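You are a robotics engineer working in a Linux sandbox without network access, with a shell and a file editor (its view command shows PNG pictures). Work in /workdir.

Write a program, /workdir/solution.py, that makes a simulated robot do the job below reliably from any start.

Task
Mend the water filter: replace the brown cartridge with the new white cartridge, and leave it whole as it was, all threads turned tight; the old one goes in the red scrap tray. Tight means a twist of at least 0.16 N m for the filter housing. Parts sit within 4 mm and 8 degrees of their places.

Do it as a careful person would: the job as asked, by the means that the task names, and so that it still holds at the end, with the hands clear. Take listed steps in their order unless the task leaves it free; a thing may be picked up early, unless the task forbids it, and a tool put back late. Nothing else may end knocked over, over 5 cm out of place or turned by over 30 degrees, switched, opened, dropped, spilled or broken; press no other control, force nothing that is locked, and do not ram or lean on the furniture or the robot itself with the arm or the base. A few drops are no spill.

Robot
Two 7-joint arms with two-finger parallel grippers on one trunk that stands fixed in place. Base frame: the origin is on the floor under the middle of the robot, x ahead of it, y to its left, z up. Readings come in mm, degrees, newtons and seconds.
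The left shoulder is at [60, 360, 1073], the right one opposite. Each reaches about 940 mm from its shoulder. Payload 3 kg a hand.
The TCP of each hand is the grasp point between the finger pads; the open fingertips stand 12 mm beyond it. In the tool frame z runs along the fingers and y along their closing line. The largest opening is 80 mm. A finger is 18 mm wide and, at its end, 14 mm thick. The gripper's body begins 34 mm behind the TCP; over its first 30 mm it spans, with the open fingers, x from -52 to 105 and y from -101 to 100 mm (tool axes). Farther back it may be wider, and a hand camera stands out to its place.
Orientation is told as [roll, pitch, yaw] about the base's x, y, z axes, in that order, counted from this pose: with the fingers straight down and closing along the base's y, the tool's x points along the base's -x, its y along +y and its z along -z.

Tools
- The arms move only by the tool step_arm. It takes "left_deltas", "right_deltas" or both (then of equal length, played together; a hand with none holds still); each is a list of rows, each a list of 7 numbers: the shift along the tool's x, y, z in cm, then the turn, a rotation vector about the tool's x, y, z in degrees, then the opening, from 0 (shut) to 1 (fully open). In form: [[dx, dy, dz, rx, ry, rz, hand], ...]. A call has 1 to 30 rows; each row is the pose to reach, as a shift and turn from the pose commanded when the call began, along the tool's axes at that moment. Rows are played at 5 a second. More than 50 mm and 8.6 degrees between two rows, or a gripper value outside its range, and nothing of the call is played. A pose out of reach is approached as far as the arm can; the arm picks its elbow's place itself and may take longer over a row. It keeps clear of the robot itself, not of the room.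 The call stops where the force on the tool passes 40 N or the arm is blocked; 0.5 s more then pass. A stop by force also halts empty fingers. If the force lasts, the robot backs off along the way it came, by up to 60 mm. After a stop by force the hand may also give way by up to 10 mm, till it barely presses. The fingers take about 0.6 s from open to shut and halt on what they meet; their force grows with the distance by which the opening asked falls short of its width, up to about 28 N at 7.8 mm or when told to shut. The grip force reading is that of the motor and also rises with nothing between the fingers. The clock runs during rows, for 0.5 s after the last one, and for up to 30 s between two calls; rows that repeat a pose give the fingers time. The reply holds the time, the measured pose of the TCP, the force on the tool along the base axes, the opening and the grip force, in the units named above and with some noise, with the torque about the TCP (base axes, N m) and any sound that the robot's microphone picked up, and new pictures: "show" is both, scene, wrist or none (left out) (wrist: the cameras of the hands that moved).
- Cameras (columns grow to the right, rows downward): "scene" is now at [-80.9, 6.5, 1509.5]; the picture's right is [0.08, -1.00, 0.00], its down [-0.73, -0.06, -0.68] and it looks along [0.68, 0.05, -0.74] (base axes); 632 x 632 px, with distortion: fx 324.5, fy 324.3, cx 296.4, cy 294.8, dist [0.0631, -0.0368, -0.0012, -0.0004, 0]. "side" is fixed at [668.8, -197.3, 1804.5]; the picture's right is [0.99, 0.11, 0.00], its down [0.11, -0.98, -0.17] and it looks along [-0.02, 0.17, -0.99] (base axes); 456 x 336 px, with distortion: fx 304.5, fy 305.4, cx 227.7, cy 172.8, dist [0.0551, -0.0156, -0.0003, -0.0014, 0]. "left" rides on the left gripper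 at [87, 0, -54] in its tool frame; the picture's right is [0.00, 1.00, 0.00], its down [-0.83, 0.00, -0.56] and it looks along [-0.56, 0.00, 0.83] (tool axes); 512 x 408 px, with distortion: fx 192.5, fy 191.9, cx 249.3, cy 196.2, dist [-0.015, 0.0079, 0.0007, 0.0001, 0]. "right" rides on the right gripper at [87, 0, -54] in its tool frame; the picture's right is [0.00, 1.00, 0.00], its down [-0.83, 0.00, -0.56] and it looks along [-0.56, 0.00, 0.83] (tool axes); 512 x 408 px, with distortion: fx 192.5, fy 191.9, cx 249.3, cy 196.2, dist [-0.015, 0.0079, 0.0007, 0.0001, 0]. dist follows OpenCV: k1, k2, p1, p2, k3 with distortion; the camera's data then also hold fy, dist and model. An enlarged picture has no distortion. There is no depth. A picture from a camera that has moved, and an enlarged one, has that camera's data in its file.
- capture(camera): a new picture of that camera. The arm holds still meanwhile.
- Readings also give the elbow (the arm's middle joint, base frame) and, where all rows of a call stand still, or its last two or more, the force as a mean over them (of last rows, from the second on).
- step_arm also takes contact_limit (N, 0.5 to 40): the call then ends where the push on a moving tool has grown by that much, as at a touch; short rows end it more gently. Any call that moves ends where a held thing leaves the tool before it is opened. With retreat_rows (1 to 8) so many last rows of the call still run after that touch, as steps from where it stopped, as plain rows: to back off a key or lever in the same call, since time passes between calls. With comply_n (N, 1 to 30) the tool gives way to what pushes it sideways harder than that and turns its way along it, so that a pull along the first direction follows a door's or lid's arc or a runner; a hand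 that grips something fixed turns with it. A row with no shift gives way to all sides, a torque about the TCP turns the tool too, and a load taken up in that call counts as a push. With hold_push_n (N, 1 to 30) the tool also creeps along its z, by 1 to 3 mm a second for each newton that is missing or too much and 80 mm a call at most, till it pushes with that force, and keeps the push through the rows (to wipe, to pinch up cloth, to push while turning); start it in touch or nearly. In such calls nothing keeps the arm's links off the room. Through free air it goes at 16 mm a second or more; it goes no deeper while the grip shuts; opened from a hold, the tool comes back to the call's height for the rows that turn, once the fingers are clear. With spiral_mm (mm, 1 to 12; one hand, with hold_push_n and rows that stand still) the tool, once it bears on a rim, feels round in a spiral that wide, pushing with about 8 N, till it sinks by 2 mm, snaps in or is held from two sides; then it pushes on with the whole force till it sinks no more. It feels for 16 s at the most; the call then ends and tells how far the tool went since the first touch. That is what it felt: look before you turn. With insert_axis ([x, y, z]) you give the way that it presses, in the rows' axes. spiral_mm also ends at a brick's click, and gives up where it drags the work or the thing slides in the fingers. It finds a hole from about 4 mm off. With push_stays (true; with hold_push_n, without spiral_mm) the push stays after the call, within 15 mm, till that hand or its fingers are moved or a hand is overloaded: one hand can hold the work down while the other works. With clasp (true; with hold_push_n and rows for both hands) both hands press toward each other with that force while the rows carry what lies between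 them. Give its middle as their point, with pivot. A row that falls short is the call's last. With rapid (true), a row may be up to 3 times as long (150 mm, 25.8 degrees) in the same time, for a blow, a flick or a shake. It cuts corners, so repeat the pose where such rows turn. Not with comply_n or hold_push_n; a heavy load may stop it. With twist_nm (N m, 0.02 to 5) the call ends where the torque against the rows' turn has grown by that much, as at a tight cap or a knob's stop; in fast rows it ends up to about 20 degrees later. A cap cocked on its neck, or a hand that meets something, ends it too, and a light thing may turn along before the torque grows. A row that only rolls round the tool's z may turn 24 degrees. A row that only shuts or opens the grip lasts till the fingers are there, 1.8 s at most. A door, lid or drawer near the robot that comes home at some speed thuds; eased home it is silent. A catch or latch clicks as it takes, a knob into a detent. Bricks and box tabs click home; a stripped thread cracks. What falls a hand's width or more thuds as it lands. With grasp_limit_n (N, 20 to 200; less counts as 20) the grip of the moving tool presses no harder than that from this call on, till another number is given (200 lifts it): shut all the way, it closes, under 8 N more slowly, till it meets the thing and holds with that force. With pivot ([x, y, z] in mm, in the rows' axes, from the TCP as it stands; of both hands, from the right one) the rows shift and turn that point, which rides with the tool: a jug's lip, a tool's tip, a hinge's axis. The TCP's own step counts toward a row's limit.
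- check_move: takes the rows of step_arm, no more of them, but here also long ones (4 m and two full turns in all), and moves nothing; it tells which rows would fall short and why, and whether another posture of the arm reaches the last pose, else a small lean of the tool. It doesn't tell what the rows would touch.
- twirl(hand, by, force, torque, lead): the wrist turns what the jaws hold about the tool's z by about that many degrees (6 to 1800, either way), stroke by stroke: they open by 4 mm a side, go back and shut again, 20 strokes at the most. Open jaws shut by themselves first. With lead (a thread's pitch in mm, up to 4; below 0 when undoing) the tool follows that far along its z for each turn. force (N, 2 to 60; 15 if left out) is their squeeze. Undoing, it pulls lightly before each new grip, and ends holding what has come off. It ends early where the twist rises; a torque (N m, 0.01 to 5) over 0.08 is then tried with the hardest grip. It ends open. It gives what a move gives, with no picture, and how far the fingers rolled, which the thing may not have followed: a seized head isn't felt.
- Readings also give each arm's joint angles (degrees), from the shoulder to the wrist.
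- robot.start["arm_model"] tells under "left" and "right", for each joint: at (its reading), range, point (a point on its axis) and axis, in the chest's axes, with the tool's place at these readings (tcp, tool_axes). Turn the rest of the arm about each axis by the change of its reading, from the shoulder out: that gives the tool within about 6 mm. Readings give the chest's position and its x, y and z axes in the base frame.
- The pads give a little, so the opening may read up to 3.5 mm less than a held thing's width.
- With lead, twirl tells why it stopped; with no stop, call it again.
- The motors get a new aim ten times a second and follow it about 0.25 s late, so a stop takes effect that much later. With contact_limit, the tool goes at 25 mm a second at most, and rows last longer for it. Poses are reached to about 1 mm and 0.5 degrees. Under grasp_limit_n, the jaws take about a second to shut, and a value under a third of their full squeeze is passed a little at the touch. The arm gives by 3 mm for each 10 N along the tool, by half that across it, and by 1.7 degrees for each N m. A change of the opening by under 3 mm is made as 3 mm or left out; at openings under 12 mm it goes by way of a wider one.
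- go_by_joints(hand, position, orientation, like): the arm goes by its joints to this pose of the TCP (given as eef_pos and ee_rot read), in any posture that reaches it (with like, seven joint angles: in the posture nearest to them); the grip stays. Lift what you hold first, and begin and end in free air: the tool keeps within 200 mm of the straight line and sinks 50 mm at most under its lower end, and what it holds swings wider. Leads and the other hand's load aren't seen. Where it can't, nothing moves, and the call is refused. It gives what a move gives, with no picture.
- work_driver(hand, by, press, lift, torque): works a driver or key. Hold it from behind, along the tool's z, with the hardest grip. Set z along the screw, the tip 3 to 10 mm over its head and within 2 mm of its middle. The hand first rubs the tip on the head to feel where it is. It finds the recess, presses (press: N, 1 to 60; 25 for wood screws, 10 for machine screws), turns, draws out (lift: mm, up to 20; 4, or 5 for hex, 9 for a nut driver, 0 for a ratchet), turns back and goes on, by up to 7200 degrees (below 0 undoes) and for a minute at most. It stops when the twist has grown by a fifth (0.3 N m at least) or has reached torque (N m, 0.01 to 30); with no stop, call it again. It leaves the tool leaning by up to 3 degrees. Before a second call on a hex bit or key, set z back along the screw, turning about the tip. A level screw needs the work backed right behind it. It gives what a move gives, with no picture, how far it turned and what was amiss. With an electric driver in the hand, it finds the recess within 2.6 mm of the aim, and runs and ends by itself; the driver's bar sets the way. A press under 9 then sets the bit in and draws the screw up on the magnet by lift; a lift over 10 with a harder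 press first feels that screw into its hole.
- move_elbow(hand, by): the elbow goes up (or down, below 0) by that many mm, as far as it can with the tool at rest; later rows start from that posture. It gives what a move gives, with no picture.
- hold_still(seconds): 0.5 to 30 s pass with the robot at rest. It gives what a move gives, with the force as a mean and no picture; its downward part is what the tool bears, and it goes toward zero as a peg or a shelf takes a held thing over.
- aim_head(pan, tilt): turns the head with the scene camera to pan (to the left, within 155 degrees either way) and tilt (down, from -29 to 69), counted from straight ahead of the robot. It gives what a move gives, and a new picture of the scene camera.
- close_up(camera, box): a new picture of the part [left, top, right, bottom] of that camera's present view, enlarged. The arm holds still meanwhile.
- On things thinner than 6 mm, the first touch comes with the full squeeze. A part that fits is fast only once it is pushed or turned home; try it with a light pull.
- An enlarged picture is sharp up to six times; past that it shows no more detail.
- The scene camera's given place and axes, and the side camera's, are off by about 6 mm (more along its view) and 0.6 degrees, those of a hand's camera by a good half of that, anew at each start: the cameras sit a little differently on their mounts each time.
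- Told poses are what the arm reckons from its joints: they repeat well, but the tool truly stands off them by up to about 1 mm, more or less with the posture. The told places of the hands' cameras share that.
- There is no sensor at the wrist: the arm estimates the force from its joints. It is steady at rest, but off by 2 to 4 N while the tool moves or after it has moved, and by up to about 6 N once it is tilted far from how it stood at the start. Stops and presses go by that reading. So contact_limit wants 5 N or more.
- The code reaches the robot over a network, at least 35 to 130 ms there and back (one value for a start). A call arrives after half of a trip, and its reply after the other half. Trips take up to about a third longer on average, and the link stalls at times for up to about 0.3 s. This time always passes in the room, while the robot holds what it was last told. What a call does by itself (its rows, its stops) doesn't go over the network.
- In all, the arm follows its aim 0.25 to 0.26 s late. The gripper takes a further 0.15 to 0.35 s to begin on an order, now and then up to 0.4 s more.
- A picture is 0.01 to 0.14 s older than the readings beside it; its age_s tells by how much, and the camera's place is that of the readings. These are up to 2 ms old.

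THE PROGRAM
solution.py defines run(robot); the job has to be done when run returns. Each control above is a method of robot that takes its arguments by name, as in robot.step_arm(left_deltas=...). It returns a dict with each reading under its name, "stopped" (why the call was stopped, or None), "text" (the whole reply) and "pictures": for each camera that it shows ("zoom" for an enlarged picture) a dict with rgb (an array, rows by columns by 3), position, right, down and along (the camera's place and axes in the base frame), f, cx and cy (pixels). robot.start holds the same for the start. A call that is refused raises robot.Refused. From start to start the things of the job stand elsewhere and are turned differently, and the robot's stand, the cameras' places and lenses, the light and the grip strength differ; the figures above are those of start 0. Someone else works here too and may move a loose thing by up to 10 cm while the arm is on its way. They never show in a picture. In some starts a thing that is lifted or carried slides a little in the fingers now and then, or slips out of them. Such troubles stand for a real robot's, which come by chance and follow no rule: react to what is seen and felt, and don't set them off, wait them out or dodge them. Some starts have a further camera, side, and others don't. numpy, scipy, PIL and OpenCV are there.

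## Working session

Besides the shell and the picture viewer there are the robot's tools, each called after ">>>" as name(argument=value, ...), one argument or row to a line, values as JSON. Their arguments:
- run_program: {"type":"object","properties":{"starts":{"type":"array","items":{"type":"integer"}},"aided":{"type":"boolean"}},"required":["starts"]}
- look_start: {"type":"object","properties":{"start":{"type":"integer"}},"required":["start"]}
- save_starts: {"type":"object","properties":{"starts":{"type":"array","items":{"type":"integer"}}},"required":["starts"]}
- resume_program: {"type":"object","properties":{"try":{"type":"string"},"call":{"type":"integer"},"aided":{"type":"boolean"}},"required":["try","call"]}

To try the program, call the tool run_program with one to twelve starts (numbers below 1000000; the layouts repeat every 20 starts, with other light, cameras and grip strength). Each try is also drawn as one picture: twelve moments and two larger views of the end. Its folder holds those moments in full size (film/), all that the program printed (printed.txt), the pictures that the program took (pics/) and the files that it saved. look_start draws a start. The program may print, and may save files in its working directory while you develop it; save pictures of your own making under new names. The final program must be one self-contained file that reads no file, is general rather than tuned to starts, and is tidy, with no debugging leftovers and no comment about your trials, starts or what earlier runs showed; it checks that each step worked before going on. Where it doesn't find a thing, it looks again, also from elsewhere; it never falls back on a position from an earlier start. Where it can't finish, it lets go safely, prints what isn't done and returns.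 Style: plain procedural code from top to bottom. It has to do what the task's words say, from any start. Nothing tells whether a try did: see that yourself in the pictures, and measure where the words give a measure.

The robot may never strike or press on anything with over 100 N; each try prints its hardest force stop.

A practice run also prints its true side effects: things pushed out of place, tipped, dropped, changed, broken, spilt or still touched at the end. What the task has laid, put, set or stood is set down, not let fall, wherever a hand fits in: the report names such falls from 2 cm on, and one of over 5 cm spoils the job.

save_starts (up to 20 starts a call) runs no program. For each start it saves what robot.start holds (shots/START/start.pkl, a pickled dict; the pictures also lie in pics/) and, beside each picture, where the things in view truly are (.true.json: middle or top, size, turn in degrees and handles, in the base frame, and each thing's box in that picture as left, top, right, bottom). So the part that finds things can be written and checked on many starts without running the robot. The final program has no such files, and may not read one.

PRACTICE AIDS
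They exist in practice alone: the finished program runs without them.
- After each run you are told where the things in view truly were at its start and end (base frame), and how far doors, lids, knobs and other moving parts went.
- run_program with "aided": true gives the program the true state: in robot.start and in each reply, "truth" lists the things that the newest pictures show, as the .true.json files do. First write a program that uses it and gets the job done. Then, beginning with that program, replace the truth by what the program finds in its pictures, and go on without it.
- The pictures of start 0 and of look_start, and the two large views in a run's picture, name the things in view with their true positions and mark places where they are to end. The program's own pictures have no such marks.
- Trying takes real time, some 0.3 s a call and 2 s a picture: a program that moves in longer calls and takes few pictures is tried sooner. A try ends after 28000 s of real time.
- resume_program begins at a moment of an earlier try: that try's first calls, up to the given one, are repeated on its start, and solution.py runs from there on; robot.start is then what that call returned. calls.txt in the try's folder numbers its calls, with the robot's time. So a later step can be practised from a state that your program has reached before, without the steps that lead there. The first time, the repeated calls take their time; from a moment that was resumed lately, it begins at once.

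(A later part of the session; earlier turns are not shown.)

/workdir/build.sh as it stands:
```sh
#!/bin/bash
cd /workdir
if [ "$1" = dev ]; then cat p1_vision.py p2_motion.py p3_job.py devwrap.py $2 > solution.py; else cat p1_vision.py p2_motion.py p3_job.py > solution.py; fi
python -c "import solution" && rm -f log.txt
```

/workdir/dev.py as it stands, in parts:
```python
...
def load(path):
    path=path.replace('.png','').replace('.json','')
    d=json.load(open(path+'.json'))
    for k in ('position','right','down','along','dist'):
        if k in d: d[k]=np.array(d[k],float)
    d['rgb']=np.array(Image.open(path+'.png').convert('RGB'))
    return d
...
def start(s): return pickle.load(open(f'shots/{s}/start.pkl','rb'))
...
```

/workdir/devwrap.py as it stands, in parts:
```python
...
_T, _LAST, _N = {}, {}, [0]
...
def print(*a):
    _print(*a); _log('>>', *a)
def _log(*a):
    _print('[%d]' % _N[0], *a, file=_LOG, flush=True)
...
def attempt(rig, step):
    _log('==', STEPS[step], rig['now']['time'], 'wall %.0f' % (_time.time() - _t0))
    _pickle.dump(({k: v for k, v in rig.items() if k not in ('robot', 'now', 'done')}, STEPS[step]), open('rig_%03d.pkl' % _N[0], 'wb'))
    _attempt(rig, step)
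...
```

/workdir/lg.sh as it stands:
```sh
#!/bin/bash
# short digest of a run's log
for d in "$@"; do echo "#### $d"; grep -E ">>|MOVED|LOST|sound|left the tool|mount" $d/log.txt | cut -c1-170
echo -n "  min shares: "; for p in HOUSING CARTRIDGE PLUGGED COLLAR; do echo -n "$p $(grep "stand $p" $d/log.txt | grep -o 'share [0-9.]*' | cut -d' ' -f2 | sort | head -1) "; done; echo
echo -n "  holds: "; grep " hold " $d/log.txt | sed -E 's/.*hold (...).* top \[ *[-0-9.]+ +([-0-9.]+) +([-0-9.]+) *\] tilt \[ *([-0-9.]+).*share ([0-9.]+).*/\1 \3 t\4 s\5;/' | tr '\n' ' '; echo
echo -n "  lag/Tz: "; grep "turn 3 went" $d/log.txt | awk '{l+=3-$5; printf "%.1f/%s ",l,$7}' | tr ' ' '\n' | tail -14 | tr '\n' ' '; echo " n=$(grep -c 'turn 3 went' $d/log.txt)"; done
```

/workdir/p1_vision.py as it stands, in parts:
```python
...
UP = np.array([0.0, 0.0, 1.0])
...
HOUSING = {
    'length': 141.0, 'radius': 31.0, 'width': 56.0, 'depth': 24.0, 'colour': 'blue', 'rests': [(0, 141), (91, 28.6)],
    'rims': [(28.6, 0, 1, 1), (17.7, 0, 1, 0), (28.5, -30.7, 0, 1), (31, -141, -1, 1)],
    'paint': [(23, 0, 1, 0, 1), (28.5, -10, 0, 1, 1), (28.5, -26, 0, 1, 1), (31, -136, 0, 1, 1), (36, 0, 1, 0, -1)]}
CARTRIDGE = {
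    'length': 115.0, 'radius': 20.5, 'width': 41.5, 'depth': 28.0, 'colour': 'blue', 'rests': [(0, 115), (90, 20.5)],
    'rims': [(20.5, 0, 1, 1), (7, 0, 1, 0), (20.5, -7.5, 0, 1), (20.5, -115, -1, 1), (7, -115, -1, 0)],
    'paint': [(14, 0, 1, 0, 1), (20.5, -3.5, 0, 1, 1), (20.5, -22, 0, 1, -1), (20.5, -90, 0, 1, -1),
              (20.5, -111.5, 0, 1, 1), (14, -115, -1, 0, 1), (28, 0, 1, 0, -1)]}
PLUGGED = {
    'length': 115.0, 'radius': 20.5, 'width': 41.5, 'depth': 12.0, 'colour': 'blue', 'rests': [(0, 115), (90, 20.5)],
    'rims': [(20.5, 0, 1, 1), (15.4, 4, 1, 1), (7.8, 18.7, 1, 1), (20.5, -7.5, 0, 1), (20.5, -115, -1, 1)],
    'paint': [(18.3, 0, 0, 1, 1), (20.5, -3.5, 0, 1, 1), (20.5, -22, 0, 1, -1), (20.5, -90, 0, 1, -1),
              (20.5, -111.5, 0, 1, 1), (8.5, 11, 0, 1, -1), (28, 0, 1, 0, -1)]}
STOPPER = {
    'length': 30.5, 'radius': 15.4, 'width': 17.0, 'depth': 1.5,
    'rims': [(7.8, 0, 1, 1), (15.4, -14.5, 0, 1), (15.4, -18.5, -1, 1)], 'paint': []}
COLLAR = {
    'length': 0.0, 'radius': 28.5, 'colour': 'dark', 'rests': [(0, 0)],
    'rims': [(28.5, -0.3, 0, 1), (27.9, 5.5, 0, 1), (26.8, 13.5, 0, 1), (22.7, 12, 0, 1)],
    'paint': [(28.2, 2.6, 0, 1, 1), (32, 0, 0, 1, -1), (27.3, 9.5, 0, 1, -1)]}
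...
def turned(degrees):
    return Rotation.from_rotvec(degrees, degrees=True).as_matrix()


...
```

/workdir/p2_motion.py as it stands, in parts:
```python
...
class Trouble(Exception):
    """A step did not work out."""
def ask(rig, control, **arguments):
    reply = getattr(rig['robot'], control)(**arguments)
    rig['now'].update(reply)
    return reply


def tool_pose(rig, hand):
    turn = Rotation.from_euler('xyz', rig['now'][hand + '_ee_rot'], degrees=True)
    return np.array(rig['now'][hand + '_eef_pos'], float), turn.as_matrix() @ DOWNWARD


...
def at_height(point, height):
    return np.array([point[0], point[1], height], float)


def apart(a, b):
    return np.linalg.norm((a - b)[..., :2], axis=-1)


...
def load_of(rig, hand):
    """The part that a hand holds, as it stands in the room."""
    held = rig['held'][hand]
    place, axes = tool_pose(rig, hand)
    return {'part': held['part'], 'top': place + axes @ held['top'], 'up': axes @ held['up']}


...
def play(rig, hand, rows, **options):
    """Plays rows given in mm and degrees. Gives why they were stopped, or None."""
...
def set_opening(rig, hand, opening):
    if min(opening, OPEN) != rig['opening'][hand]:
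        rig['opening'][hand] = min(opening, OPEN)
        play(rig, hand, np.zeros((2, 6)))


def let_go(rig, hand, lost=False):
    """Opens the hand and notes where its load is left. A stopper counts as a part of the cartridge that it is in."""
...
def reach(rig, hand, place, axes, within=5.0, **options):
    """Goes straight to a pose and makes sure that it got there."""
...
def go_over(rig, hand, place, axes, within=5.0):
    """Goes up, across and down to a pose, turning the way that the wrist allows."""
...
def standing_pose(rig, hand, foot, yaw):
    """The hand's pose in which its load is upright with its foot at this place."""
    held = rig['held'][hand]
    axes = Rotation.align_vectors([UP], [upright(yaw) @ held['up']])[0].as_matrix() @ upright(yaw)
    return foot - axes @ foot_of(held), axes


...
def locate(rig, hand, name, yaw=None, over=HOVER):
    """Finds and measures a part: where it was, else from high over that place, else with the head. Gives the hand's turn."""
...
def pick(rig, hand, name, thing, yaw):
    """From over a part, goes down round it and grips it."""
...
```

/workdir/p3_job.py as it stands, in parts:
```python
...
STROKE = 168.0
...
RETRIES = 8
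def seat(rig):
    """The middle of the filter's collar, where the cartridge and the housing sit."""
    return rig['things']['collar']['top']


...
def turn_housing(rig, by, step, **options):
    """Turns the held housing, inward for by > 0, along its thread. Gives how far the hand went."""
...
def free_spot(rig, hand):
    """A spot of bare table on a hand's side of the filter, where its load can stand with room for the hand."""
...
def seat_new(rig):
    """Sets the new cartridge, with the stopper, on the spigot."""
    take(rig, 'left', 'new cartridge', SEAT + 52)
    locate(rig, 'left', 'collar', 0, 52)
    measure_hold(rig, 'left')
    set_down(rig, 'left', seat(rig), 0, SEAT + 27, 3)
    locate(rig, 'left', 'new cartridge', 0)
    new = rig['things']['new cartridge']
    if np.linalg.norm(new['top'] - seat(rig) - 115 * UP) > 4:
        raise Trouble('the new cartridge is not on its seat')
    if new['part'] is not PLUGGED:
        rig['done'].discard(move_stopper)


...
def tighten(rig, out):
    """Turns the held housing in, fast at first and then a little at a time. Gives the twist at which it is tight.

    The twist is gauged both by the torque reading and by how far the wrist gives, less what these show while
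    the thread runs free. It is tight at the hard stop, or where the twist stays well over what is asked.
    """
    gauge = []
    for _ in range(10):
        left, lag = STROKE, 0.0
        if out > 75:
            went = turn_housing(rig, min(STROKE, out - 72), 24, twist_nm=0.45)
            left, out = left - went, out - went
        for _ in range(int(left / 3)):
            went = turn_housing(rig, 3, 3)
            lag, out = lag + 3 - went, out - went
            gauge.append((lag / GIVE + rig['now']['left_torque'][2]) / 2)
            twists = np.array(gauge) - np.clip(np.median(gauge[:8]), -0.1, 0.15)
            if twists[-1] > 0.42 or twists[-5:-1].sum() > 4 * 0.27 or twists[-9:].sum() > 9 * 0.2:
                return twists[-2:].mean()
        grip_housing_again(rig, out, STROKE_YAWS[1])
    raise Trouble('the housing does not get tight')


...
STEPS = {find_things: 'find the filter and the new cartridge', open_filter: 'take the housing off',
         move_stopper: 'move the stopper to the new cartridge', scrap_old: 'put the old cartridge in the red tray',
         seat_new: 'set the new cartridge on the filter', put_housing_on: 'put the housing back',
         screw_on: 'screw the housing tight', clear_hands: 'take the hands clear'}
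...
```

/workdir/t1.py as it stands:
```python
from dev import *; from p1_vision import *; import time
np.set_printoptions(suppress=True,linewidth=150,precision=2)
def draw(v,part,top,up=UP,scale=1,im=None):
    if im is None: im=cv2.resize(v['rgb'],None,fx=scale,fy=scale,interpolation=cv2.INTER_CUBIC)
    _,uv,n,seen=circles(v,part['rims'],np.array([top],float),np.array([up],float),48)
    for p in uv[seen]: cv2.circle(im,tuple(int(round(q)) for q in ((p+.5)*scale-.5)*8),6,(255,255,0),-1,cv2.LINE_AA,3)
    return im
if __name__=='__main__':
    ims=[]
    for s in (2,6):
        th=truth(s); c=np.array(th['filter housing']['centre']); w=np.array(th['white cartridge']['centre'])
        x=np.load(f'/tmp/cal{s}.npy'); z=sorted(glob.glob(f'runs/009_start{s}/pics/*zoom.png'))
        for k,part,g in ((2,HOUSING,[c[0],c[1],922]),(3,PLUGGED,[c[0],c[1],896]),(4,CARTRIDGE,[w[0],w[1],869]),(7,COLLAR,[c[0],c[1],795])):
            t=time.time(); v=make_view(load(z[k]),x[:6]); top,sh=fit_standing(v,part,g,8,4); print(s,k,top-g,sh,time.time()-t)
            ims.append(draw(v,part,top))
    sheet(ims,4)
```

```bash
cd /workdir && ls runs/016_start9 runs/016_start9/pics | head -40; cat t7.py | head -40; grep -E "turn -48" runs/016_start*/log.txt runs/014_start*/log.txt | cut -c1-140
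```

```text
runs/016_start9:
calls.txt
film
film.png
log.txt
pics
printed.txt
rig_000.pkl
rig_013.pkl
rig_082.pkl
rig_102.pkl
rig_134.pkl
rig_154.pkl
rig_178.pkl
rig_252.pkl
solution.py

runs/016_start9/pics:
000_left.json
000_left.png
000_right.json
000_right.png
000_scene.json
000_scene.png
000_side.json
000_side.png
001_scene.json
001_scene.png
002_zoom.json
002_zoom.png
006_zoom.json
006_zoom.png
008_zoom.json
008_zoom.png
010_zoom.json
010_zoom.png
013_zoom.json
013_zoom.png
015_zoom.json
015_zoom.png
from t1 import *
import sys,re
def mounts(run):
    f=sorted(glob.glob(run+'/rig_*.pkl'))[-1]; return pickle.load(open(f,'rb'))[0]
def toolpose(rig,hand,pic):
    L=rig['lens'][hand]; v=make_view(pic); axes=v['axes']@L['axes'].T; return v['eye']-axes@L['eye'],axes
PARTS=dict(HOUSING=HOUSING,CARTRIDGE=CARTRIDGE,PLUGGED=PLUGGED,STOPPER=STOPPER,COLLAR=COLLAR)
def picmap(run):
    calls=[int(l.split()[0]) for l in open(run+'/calls.txt') if l.split()[-1] in ('close_up','capture','aim_head')]
    files=[f for f in sorted(glob.glob(run+'/pics/*.png'),key=lambda f:int(f.split('/')[-1].split('_')[0])) if '/000_' not in f]
    return dict(zip(calls,files))
def holds(run):
    pm=picmap(run)
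    rig=mounts(run)
    for l in open(run+'/log.txt'):
        m=re.match(r'\[(\d+)\]\s+hold (\w+)',l)
        if m:
            n=int(m[1]); part=PARTS[m[2]]; hand='right' if m[2]=='CARTRIDGE' else 'left'
            pic=load(pm[n]); place,axes=toolpose(rig,hand,pic)
            yield n,m[2],part,make_view(pic,rig['mount'][hand]),place,axes
if __name__=='__main__':
    ims=[]
    for n,name,part,v,place,axes in holds(sys.argv[1]):
        top,up,sh=fit_held(v,part,place+part['depth']*UP,UP,place,axes[:,1])
        print(n,name,(top-place)@axes,np.degrees(up@axes)[:2],'%.2f'%sh)
        if n in map(int,sys.argv[2:]): ims.append(draw(v,part,top,up,scale=1.3))
    sheet(ims,3)
runs/016_start1/log.txt:[22]   turn -48 went -47.6 Tz -0.16 [-3.7, 4.3, 15.8]
runs/016_start3/log.txt:[23]   turn -48 went -48.1 Tz -0.04 [-5.6, 5.1, 15.5]
runs/016_start34/log.txt:[22]   turn -48 went -48.1 Tz -0.18 [-8.6, 2.8, 14.3]
runs/016_start37/log.txt:[23]   turn -48 went -47.6 Tz -0.05 [-2.1, 2.6, 16.3]
runs/016_start6/log.txt:[20]   turn -48 went -48.0 Tz 0.11 [-2.8, 2.4, 14.6]
runs/016_start9/log.txt:[21]   turn -48 went -48.0 Tz -0.07 [-5.7, 2.4, 14.3]
runs/014_start1/log.txt:[17]   turn -48 went -47.7 Tz -0.10 [-7.4, 6.2, 15.5]
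runs/014_start12/log.txt:[21]   turn -48 went -47.7 Tz 0.04 [-5.2, 3.9, 13.7]
runs/014_start13/log.txt:[23]   turn -48 went -47.7 Tz -0.31 [-6.1, 2.5, 15.2]
runs/014_start14/log.txt:[21]   turn -48 went -48.2 Tz 0.07 [-4.2, 1.7, 16.9]
runs/014_start15/log.txt:[21]   turn -48 went -47.7 Tz 0.05 [-5.3, 3.2, 14.9]
runs/014_start16/log.txt:[22]   turn -48 went -48.1 Tz -0.04 [-6.8, 3.9, 13.9]
runs/014_start17/log.txt:[22]   turn -48 went -47.9 Tz -0.14 [-11.5, 3.2, 14.7]
runs/014_start2/log.txt:[20]   turn -48 went -48.2 Tz 0.14 [-5.3, 7.7, 15.3]
runs/014_start3/log.txt:[23]   turn -48 went -48.1 Tz -0.05 [-5.1, 4.3, 13.9]
runs/014_start5/log.txt:[19]   turn -48 went -48.2 Tz -0.13 [-5.2, 3.9, 15.1]
runs/014_start6/log.txt:[21]   turn -48 went -48.1 Tz 0.12 [-2.4, 4.2, 13.4]
runs/014_start9/log.txt:[23]   turn -48 went -47.6 Tz -0.07 [-8.1, 3.6, 15.8]
```

```bash
cd /workdir && ./lg.sh runs/014_start* | grep -E "####|lag|tight" | cut -c1-220
```

```text
#### runs/014_start1
[311] >> The housing is tight, at a twist of about 0.31 N m.
  lag/Tz: 0.0/-0.05 -0.2/-0.04 0.0/0.01 0.2/0.00 0.0/0.00 0.1/0.00 0.1/0.00 0.1/0.06 0.2/0.12 0.4/0.19 0.5/0.25 0.3/0.19 0.4/0.20 0.7/0.16  n=24
#### runs/014_start12
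[301] >> The housing is tight, at a twist of about 0.34 N m.
  lag/Tz: 0.2/-0.15 0.3/0.04 0.1/-0.22 -0.0/-0.08 -0.1/-0.04 0.2/-0.06 0.3/0.23 0.2/0.15 0.5/-0.03 0.6/0.19 0.5/0.22 0.3/0.39 0.3/0.20 0.8/0.48  n=71
#### runs/014_start13
[256] >> The housing is tight, at a twist of about 0.33 N m.
  lag/Tz: -0.2/0.03 0.1/-0.04 -0.0/-0.16 0.2/-0.08 0.1/-0.01 -0.0/0.12 0.2/0.19 -0.1/0.27 0.1/0.32 0.3/0.13 0.4/0.16 0.2/0.23 0.4/0.22 0.8/0.38  n=26
#### runs/014_start14
[248] >> The housing is tight, at a twist of about 0.30 N m.
  lag/Tz: 0.2/-0.02 0.1/-0.11 0.1/0.08 0.2/0.15 0.2/0.04 0.4/0.03 0.1/0.03 0.4/0.12 0.5/0.12 0.5/0.19 0.6/0.36 0.7/0.25 0.6/0.26 0.6/0.40  n=25
#### runs/014_start15
[254] >> The housing is tight, at a twist of about 0.42 N m.
  lag/Tz: 0.2/0.07 0.2/0.05 0.1/0.00 0.1/0.06 0.3/0.16 0.2/0.20 0.4/0.28 0.3/0.26 0.2/0.25 0.6/0.25 0.5/0.31 0.6/0.34 0.5/0.38 1.0/0.63  n=25
#### runs/014_start16
[255] >> The housing is tight, at a twist of about 0.32 N m.
  lag/Tz: 0.0/-0.11 -0.1/0.15 0.2/0.21 -0.2/0.16 -0.1/0.02 0.0/0.17 0.0/-0.04 0.4/0.12 0.4/0.30 0.2/0.27 0.6/0.27 0.6/0.18 0.4/0.34 0.8/0.25  n=25
#### runs/014_start17
[265] >> The housing is tight, at a twist of about 0.36 N m.
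  lag/Tz: 0.1/0.12 0.1/0.13 -0.1/0.01 0.3/0.01 0.2/0.09 0.2/0.06 0.4/0.10 0.5/0.04 0.5/0.11 0.5/0.16 0.4/0.22 0.5/0.25 0.6/0.18 1.0/0.35  n=26
#### runs/014_start2
[268] >> The housing is tight, at a twist of about 0.27 N m.
  lag/Tz: 0.3/0.11 0.4/0.16 0.3/0.21 0.4/0.08 0.6/0.01 0.2/0.14 0.3/0.22 0.5/0.25 0.7/0.38 0.6/0.47 1.0/0.48 1.0/0.54 0.9/0.47 0.8/0.46  n=49
#### runs/014_start3
  lag/Tz:  n=0
#### runs/014_start5
[251] >> The housing is tight, at a twist of about 0.35 N m.
  lag/Tz: 0.3/0.07 0.2/-0.20 0.3/-0.14 0.5/-0.03 0.5/0.03 0.6/0.11 0.7/0.24 0.4/0.14 0.7/0.07 0.7/0.18 0.7/0.34 0.8/0.22 1.0/0.18 1.1/0.33  n=26
#### runs/014_start6
[265] >> The housing is tight, at a twist of about 0.53 N m.
  lag/Tz: 0.1/0.02 0.1/0.17 0.1/0.18 0.1/0.12 0.1/0.12 0.2/0.22 0.4/0.05 0.7/0.13 0.5/0.20 0.5/0.21 0.6/0.37 0.8/0.32 0.7/0.38 1.7/0.77  n=25
#### runs/014_start9
[259] >> The housing is tight, at a twist of about 0.51 N m.
  lag/Tz: 0.2/-0.06 -0.2/-0.10 0.2/-0.04 -0.1/-0.10 -0.2/-0.03 0.0/0.07 0.2/0.06 0.0/0.14 0.3/0.21 0.3/0.23 0.5/0.22 0.3/0.26 0.5/0.27 1.2/0.68  n=25
```

```bash
cd /workdir && sed -n 1,12p runs/016_start9/calls.txt && tail -12 runs/016_start9/calls.txt && cat > x_strip.py <<'EOF'

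def run(robot):
    rig, _ = _pickle.load(open('/workdir/runs/016_start9/rig_178.pkl', 'rb'))
    rig.update(robot=robot, now=dict(robot.start), done=set())
    ask(rig, 'hold_still', seconds=0.5)
    housing = rig['things']['housing']
    rig['things']['housing']['top'][2] = rig['shut height']
    yaw = locate(rig, 'left', 'housing', 30)
    _log(_T['filter housing']['yaw'], _T['water filter base']['yaw'])
    for press in (2, 4, 7):
        pick(rig, 'left', 'housing', rig['things']['housing'], 30)
        play(rig, 'left', [(0, 0, press, 0, 0, 0)])
        for i in range(4): turn_housing(rig, 3, 3)
        let_go(rig, 'left')
        locate(rig, 'left', 'housing', 30)
        _log('press', press, _T['filter housing']['yaw'], _T['water filter base']['yaw'])
EOF
./build.sh dev x_strip.py
```

```text
1 1.2 s aim_head
2 1.4 s close_up
3 6.0 s step_arm
4 9.5 s step_arm
5 9.6 s close_up
6 11.3 s step_arm
7 11.4 s close_up
8 12.3 s step_arm
9 12.4 s close_up
10 14.8 s step_arm
11 14.9 s close_up
12 18.5 s step_arm
243 334.6 s step_arm
244 335.3 s step_arm
245 336.1 s step_arm
246 336.9 s step_arm
247 337.7 s step_arm
248 338.5 s step_arm
249 340.7 s step_arm
250 341.9 s step_arm
251 342.7 s step_arm
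252 342.8 s close_up
253 346.3 s step_arm
254 347.1 s step_arm
```

>>> resume_program(
  try="016_start9",
  call=252,
  aided=true,
)

```text
start 9: the program crashed; ended at 346 s after 3 calls; force stops 0; side effects: none; picture: runs/017_start9/film.png
truly, at the start (base frame, mm): water filter base middle [669.0, 36.0, 815.0], turned -50.0 degrees; white cartridge middle [655.0, 330.0, 811.0], turned -102.0 degrees; cartridge stopper middle [633.0, 65.0, 899.0], turned -50.0 degrees; filter housing middle [633.0, 65.0, 852.0], turned -50.0 degrees; brown cartridge middle [633.0, 65.0, 838.0], turned -50.0 degrees; filter scrap top [667.0, -205.0, 754.0], turned -92.0 degrees; teal tray middle [655.0, 330.0, 756.0], turned -102.0 degrees; red scrap tray middle [667.0, -205.0, 767.0], turned -92.0 degrees
truly, at the end (base frame, mm): water filter base middle [665.0, 32.0, 815.0], turned -58.0 degrees; white cartridge middle [634.0, 66.0, 838.0], turned -110.0 degrees; cartridge stopper middle [634.0, 66.0, 899.0], turned -58.0 degrees; filter housing middle [634.0, 65.0, 852.0], turned 37.0 degrees; brown cartridge middle [667.0, -204.0, 811.0], turned -50.0 degrees; filter scrap top [667.0, -205.0, 754.0], turned -92.0 degrees; teal tray middle [655.0, 330.0, 756.0], turned -102.0 degrees; red scrap tray middle [667.0, -205.0, 767.0], turned -92.0 degrees; water filter leaflet middle [954.0, -177.0, 883.0], turned -84.0 degrees
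Traceback (most recent call last):
  File "solution.py", line 1134, in run
    yaw = locate(rig, 'left', 'housing', 30)
  File "solution.py", line 620, in locate
    turn = None if thing['lost'] else close_in(rig, hand, thing, yaw, over)
                                      ~~~~~~~~^^^^^^^^^^^^^^^^^^^^^^^^^^^^^
  File "solution.py", line 609, in close_in
    if not measure(rig, hand, thing):
           ~~~~~~~^^^^^^^^^^^^^^^^^^
  File "solution.py", line 1082, in g
    r = f(*a, **k); after(r, *a, **k); return r
  File "solution.py", line 570, in measure
    fits = [] if lies else [fit_standing(view, form, guess, 14, 0 if form is COLLAR else 5)]
                            ~~~~~~~~~~~~^^^^^^^^^^^^^^^^^^^^^^^^^^^^^^^^^^^^^^^^^^^^^^^^^^^
  File "solution.py", line 1082, in g
    r = f(*a, **k); after(r, *a, **k); return r
                    ~~~~~^^^^^^^^^^^^
  File "solution.py", line 1090, in _a
    if not _quiet[0]: _log('  stand', _pname(part), r[0], 'd', r[0] - guess, 'share %.2f score %.2f' % (r[2], pose_scores(view, part, r[0][None], UP[None], 1)[0]), 'err', _near(r[0]))
                                      ~~~~~~^^^^^^
  File "solution.py", line 1084, in _pname
    def _pname(p): return [k for k in ('HOUSING', 'CARTRIDGE', 'PLUGGED', 'STOPPER', 'COLLAR') if globals()[k] is p][0]
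                          ~~~~~~~~~~~~~~~~~~~~~~~~~~~~~~~~~~~~~~~~~~~~~~~~~~~~~~~~~~~~~~~~~~~~~~~~~~~~~~~~~~~~~~~~~~^^^
IndexError: list index out of range
```

```bash
cd /workdir && cat >> devwrap.py <<'EOF'
def _resume(robot, path):
    rig, what = _pickle.load(open('/workdir/runs/' + path, 'rb'))
    for t in [*rig['things'].values(), *[h for h in rig['held'].values() if h]]:
        t['part'] = [p for p in (HOUSING, CARTRIDGE, PLUGGED, STOPPER, COLLAR) if all(p.get(k) == t['part'].get(k) for k in ('length', 'depth'))][0]
    rig.update(robot=robot, now=dict(robot.start), done=set(list(STEPS)[:list(STEPS.values()).index(what)]))
    ask(rig, 'hold_still', seconds=0.5)
    return rig
def _go_on(rig):
    for _ in range(len(STEPS) - len(rig['done']) + RETRIES):
        attempt(rig, next(step for step in STEPS if step not in rig['done']))
        if len(rig['done']) == len(STEPS):
            print('The filter is mended.')
            return
    attempt(rig, clear_hands)
    print('Not done: %s.' % '; '.join(what for step, what in STEPS.items() if step not in rig['done']))
EOF
python - <<'EOF'
import re
s=open('/workdir/x_strip.py').read()
s=s.replace("""    rig, _ = _pickle.load(open('/workdir/runs/016_start9/rig_178.pkl', 'rb'))
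    rig.update(robot=robot, now=dict(robot.start), done=set())
    ask(rig, 'hold_still', seconds=0.5)
""","    rig = _resume(robot, '016_start9/rig_252.pkl')\n")
open('/workdir/x_strip.py','w').write(s)
EOF
./build.sh dev x_strip.py
```

```text
(no output)
```

>>> resume_program(
  try="016_start9",
  call=252,
  aided=true,
)

```text
start 9: the program ran to its end; ended at 394 s after 48 calls; force stops 0; side effects: none; picture: runs/018_start9/film.png
truly, at the start (base frame, mm): water filter base middle [669.0, 36.0, 815.0], turned -50.0 degrees; white cartridge middle [655.0, 330.0, 811.0], turned -102.0 degrees; cartridge stopper middle [633.0, 65.0, 899.0], turned -50.0 degrees; filter housing middle [633.0, 65.0, 852.0], turned -50.0 degrees; brown cartridge middle [633.0, 65.0, 838.0], turned -50.0 degrees; filter scrap top [667.0, -205.0, 754.0], turned -92.0 degrees; teal tray middle [655.0, 330.0, 756.0], turned -102.0 degrees; red scrap tray middle [667.0, -205.0, 767.0], turned -92.0 degrees
truly, at the end (base frame, mm): water filter base middle [663.0, 31.0, 815.0], turned -60.0 degrees; white cartridge middle [634.0, 66.0, 838.0], turned -113.0 degrees; cartridge stopper middle [635.0, 65.0, 899.0], turned -60.0 degrees; filter housing middle [634.0, 65.0, 852.0], turned 35.0 degrees; brown cartridge middle [667.0, -204.0, 811.0], turned -50.0 degrees; filter scrap top [667.0, -205.0, 754.0], turned -92.0 degrees; teal tray middle [655.0, 330.0, 756.0], turned -102.0 degrees; red scrap tray middle [667.0, -205.0, 767.0], turned -92.0 degrees; water filter leaflet middle [954.0, -177.0, 883.0], turned -84.0 degrees
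```

```bash
cd /workdir && grep -vE "stand|measure" runs/018_start9/log.txt | cut -c1-200
```

```text
[3] 37.0 -58.0
[8]   grip housing 353.4 55.8 [633.4, 65.4, 897.4] [0.0, -1.7, -0.9]
[10]   turn 3 went 1.9 Tz 0.72 [0.3, -1.2, 2.9]
[11]   turn 3 went 3.1 Tz 0.45 [-1.2, 1.9, 4.1]
[12]   turn 3 went 2.9 Tz 0.61 [-1.0, 1.3, 3.8]
[13]   turn 3 went 3.6 Tz 0.52 [-1.6, -0.5, 4.7]
[17] press 2 36.0 -59.0
[22]   grip housing 368.4 55.8 [634.7, 66.0, 897.8] [-0.6, -1.7, 1.9]
[24]   turn 3 went 1.9 Tz 0.53 [-1.5, 0.1, 8.5]
[25]   turn 3 went 2.7 Tz 0.60 [0.1, -1.0, 7.3]
[26]   turn 3 went 3.2 Tz 0.48 [0.6, -1.8, 6.5]
[27]   turn 3 went 3.3 Tz 0.36 [2.8, -1.8, 6.7]
[31] press 4 35.0 -60.0
[38]   grip housing 385.2 55.8 [633.5, 65.2, 898.1] [1.4, -1.4, 1.1]
[40]   turn 3 went 1.6 Tz 0.54 [-2.7, 0.8, 13.9]
[41]   turn 3 went 3.4 Tz 0.56 [-2.1, 1.6, 13.4]
[42]   turn 3 went 2.7 Tz 0.67 [0.1, 0.1, 10.8]
[43]   turn 3 went 3.2 Tz 0.52 [0.4, 1.4, 10.7]
[48] press 7 35.0 -60.0
```

```bash
cd /workdir
ls shots | tr '\n' ' '; python - <<'EOF'
import pickle,glob
for s in sorted(int(p.split('/')[1]) for p in glob.glob('shots/*/start.pkl')):
    d=pickle.load(open(f'shots/{s}/start.pkl','rb')); print(s,d['left_eef_pos'],d['right_eef_pos'], end=' | ')
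EOF
```

```text
0 1 10 11 12 13 14 15 16 17 18 19 2 3 4 5 6 7 8 9 0 [584.3, 207.6, 1114.3] [475.0, -218.3, 1124.6] | 1 [597.3, 192.0, 1141.1] [648.2, -218.5, 1068.9] | 2 [661.6, 207.9, 1100.1] [579.8, -342.5, 1152.5] | 3 [556.8, 230.2, 1107.3] [496.3, -215.0, 1160.0] | 4 [487.7, 245.3, 1160.5] [543.2, -193.9, 1124.6] | 5 [553.5, 305.4, 1097.1] [501.5, -115.6, 1128.3] | 6 [442.7, 259.0, 1170.1] [596.8, -245.6, 1149.9] | 7 [567.6, 357.0, 1171.6] [665.7, -101.5, 1172.0] | 8 [570.5, 228.0, 1143.0] [646.0, -179.2, 1090.2] | 9 [572.6, 335.0, 1127.5] [538.0, -132.6, 1152.9] | 10 [607.6, 170.1, 1104.0] [563.6, -304.8, 1095.3] | 11 [649.2, 247.6, 1122.9] [566.2, -268.5, 1098.7] | 12 [449.4, 272.7, 1074.9] [623.0, -172.7, 1149.8] | 13 [594.4, 276.3, 1147.8] [591.5, -178.3, 1164.1] | 14 [570.3, 255.9, 1062.5] [562.0, -174.1, 1085.6] | 15 [551.1, 383.5, 1122.8] [613.8, -156.8, 1067.5] | 16 [543.2, 280.8, 1116.5] [629.7, -149.9, 1064.3] | 17 [579.8, 329.8, 1156.3] [492.8, -185.6, 1140.4] | 18 [521.8, 263.8, 1168.1] [613.8, -241.5, 1105.0] | 19 [440.0, 319.0, 1078.3] [591.7, -169.4, 1087.0] | 
```

```bash
cd /workdir && python - <<'EOF'
s=open('p3_job.py').read()
s=s.replace("""    The twist is gauged both by the torque reading and by how far the wrist gives, less what these show while
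    the thread runs free. It is tight at the hard stop, or where the twist stays well over what is asked.
    \"\"\"
    gauge = []
    for _ in range(10):
        left, lag = STROKE, 0.0
""","""    A light press keeps the base from turning along. The twist is gauged both by the torque reading and by how
    far the wrist gives, less what these show while the thread runs free. It is tight at the hard stop, or where
    the twist stays well over what is asked.
    \"\"\"
    gauge = []
    for _ in range(10):
        play(rig, 'left', [(0, 0, 3, 0, 0, 0)])
        left, lag = STROKE, 0.0
""")
s=s.replace("""    locate(rig, 'left', 'collar', 0, 52)
""","""    for over in (115, 52):
        locate(rig, 'left', 'collar', 0, over)
""")
open('p3_job.py','w').write(s)
import pickle,glob
M={s:tuple(pickle.load(open(f'shots/{s}/start.pkl','rb'))['left_eef_pos']) for s in range(20)}
open('fault1.py','w').write('''
# dev only: fault injection
_STARTS = %r
_PLAN = {0: 'shift', 2: 'shift', 4: 'shift', 5: 'shift', 7: 'shift', 8: 'shift', 10: 'old cartridge', 11: 'old cartridge', 12: 'housing', 13: 'housing', 14: 'housing1', 15: 'new cartridge',
         16: 'old cartridge', 17: 'housing', 18: 'housing1', 19: 'stopper', 1: 'shift', 3: 'shift', 6: 'shift', 9: 'shift'}
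_F = {'seen': set()}
_run0 = run
def run(robot):
    k = min(_STARTS, key=lambda s: np.linalg.norm(np.subtract(_STARTS[s], robot.start['left_eef_pos'])))
    _F.update(plan=_PLAN[k], rng=np.random.default_rng(k + 100)); _log('>> plan', _F['plan'])
    _run0(robot)
_attempt1 = attempt
def attempt(rig, step):
    _F['step'] = step; _attempt1(rig, step)
_locate0 = locate
def locate(rig, hand, name, *a):
    key = (_F['step'], name)
    if _F['plan'] == 'shift' and key not in _F['seen'] and _F['rng'].random() < 0.7 and key != (move_stopper, 'x'):
        az = _F['rng'].uniform(0, 2 * np.pi); d = _F['rng'].uniform(15, 100) * np.array([np.cos(az), np.sin(az), 0])
        t = rig['things'][name]; s0 = seat(rig).copy()
        group = [q for q in rig['things'].values() if apart(q['top'], s0) < 20] if apart(t['top'], s0) < 20 else [t]
        for q in group: q['top'] = q['top'] + d
        _log('>> SHIFT', name, d)
    _F['seen'].add(key)
    return _locate0(rig, hand, name, *a)
_lift0 = lift
def lift(rig, hand, height):
    name = rig['held'][hand]['name'] + ('1' if _F['step'] is open_filter else '')
    if name != _F['plan']: return _lift0(rig, hand, height)
    _F['plan'] = None
    if name == 'housing1':
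        _lift0(rig, hand, height); spot = free_spot(rig, hand); go_over(rig, hand, *standing_pose(rig, hand, spot + 0.1 * UP + 5 * UP, 0))
    p, a = tool_pose(rig, hand); az = _F['rng'].uniform(0, 2 * np.pi); d = np.array([np.cos(az), np.sin(az), 0])
    reach(rig, hand, p + 38 * UP, a, step=15)
    reach(rig, hand, p + 38 * UP + (25 * d if name == 'stopper' else 0), turned(np.cross(UP, d) * (15 if name == 'stopper' else 24)) @ a, step=15)
    n = rig['held'][hand]['name']; load = load_of(rig, hand)
    let_go(rig, hand, lost=True); set_opening(rig, hand, 80)
    if n in rig['things']: rig['things'][n].update(up=UP, top=at_height(p, load['top'][2]))
    reach(rig, hand, p + 45 * UP, a, step=15)
    raise Trouble('INJECTED drop of ' + name)
''' % M)
EOF
./build.sh dev fault1.py
```

```text
(no output)
```

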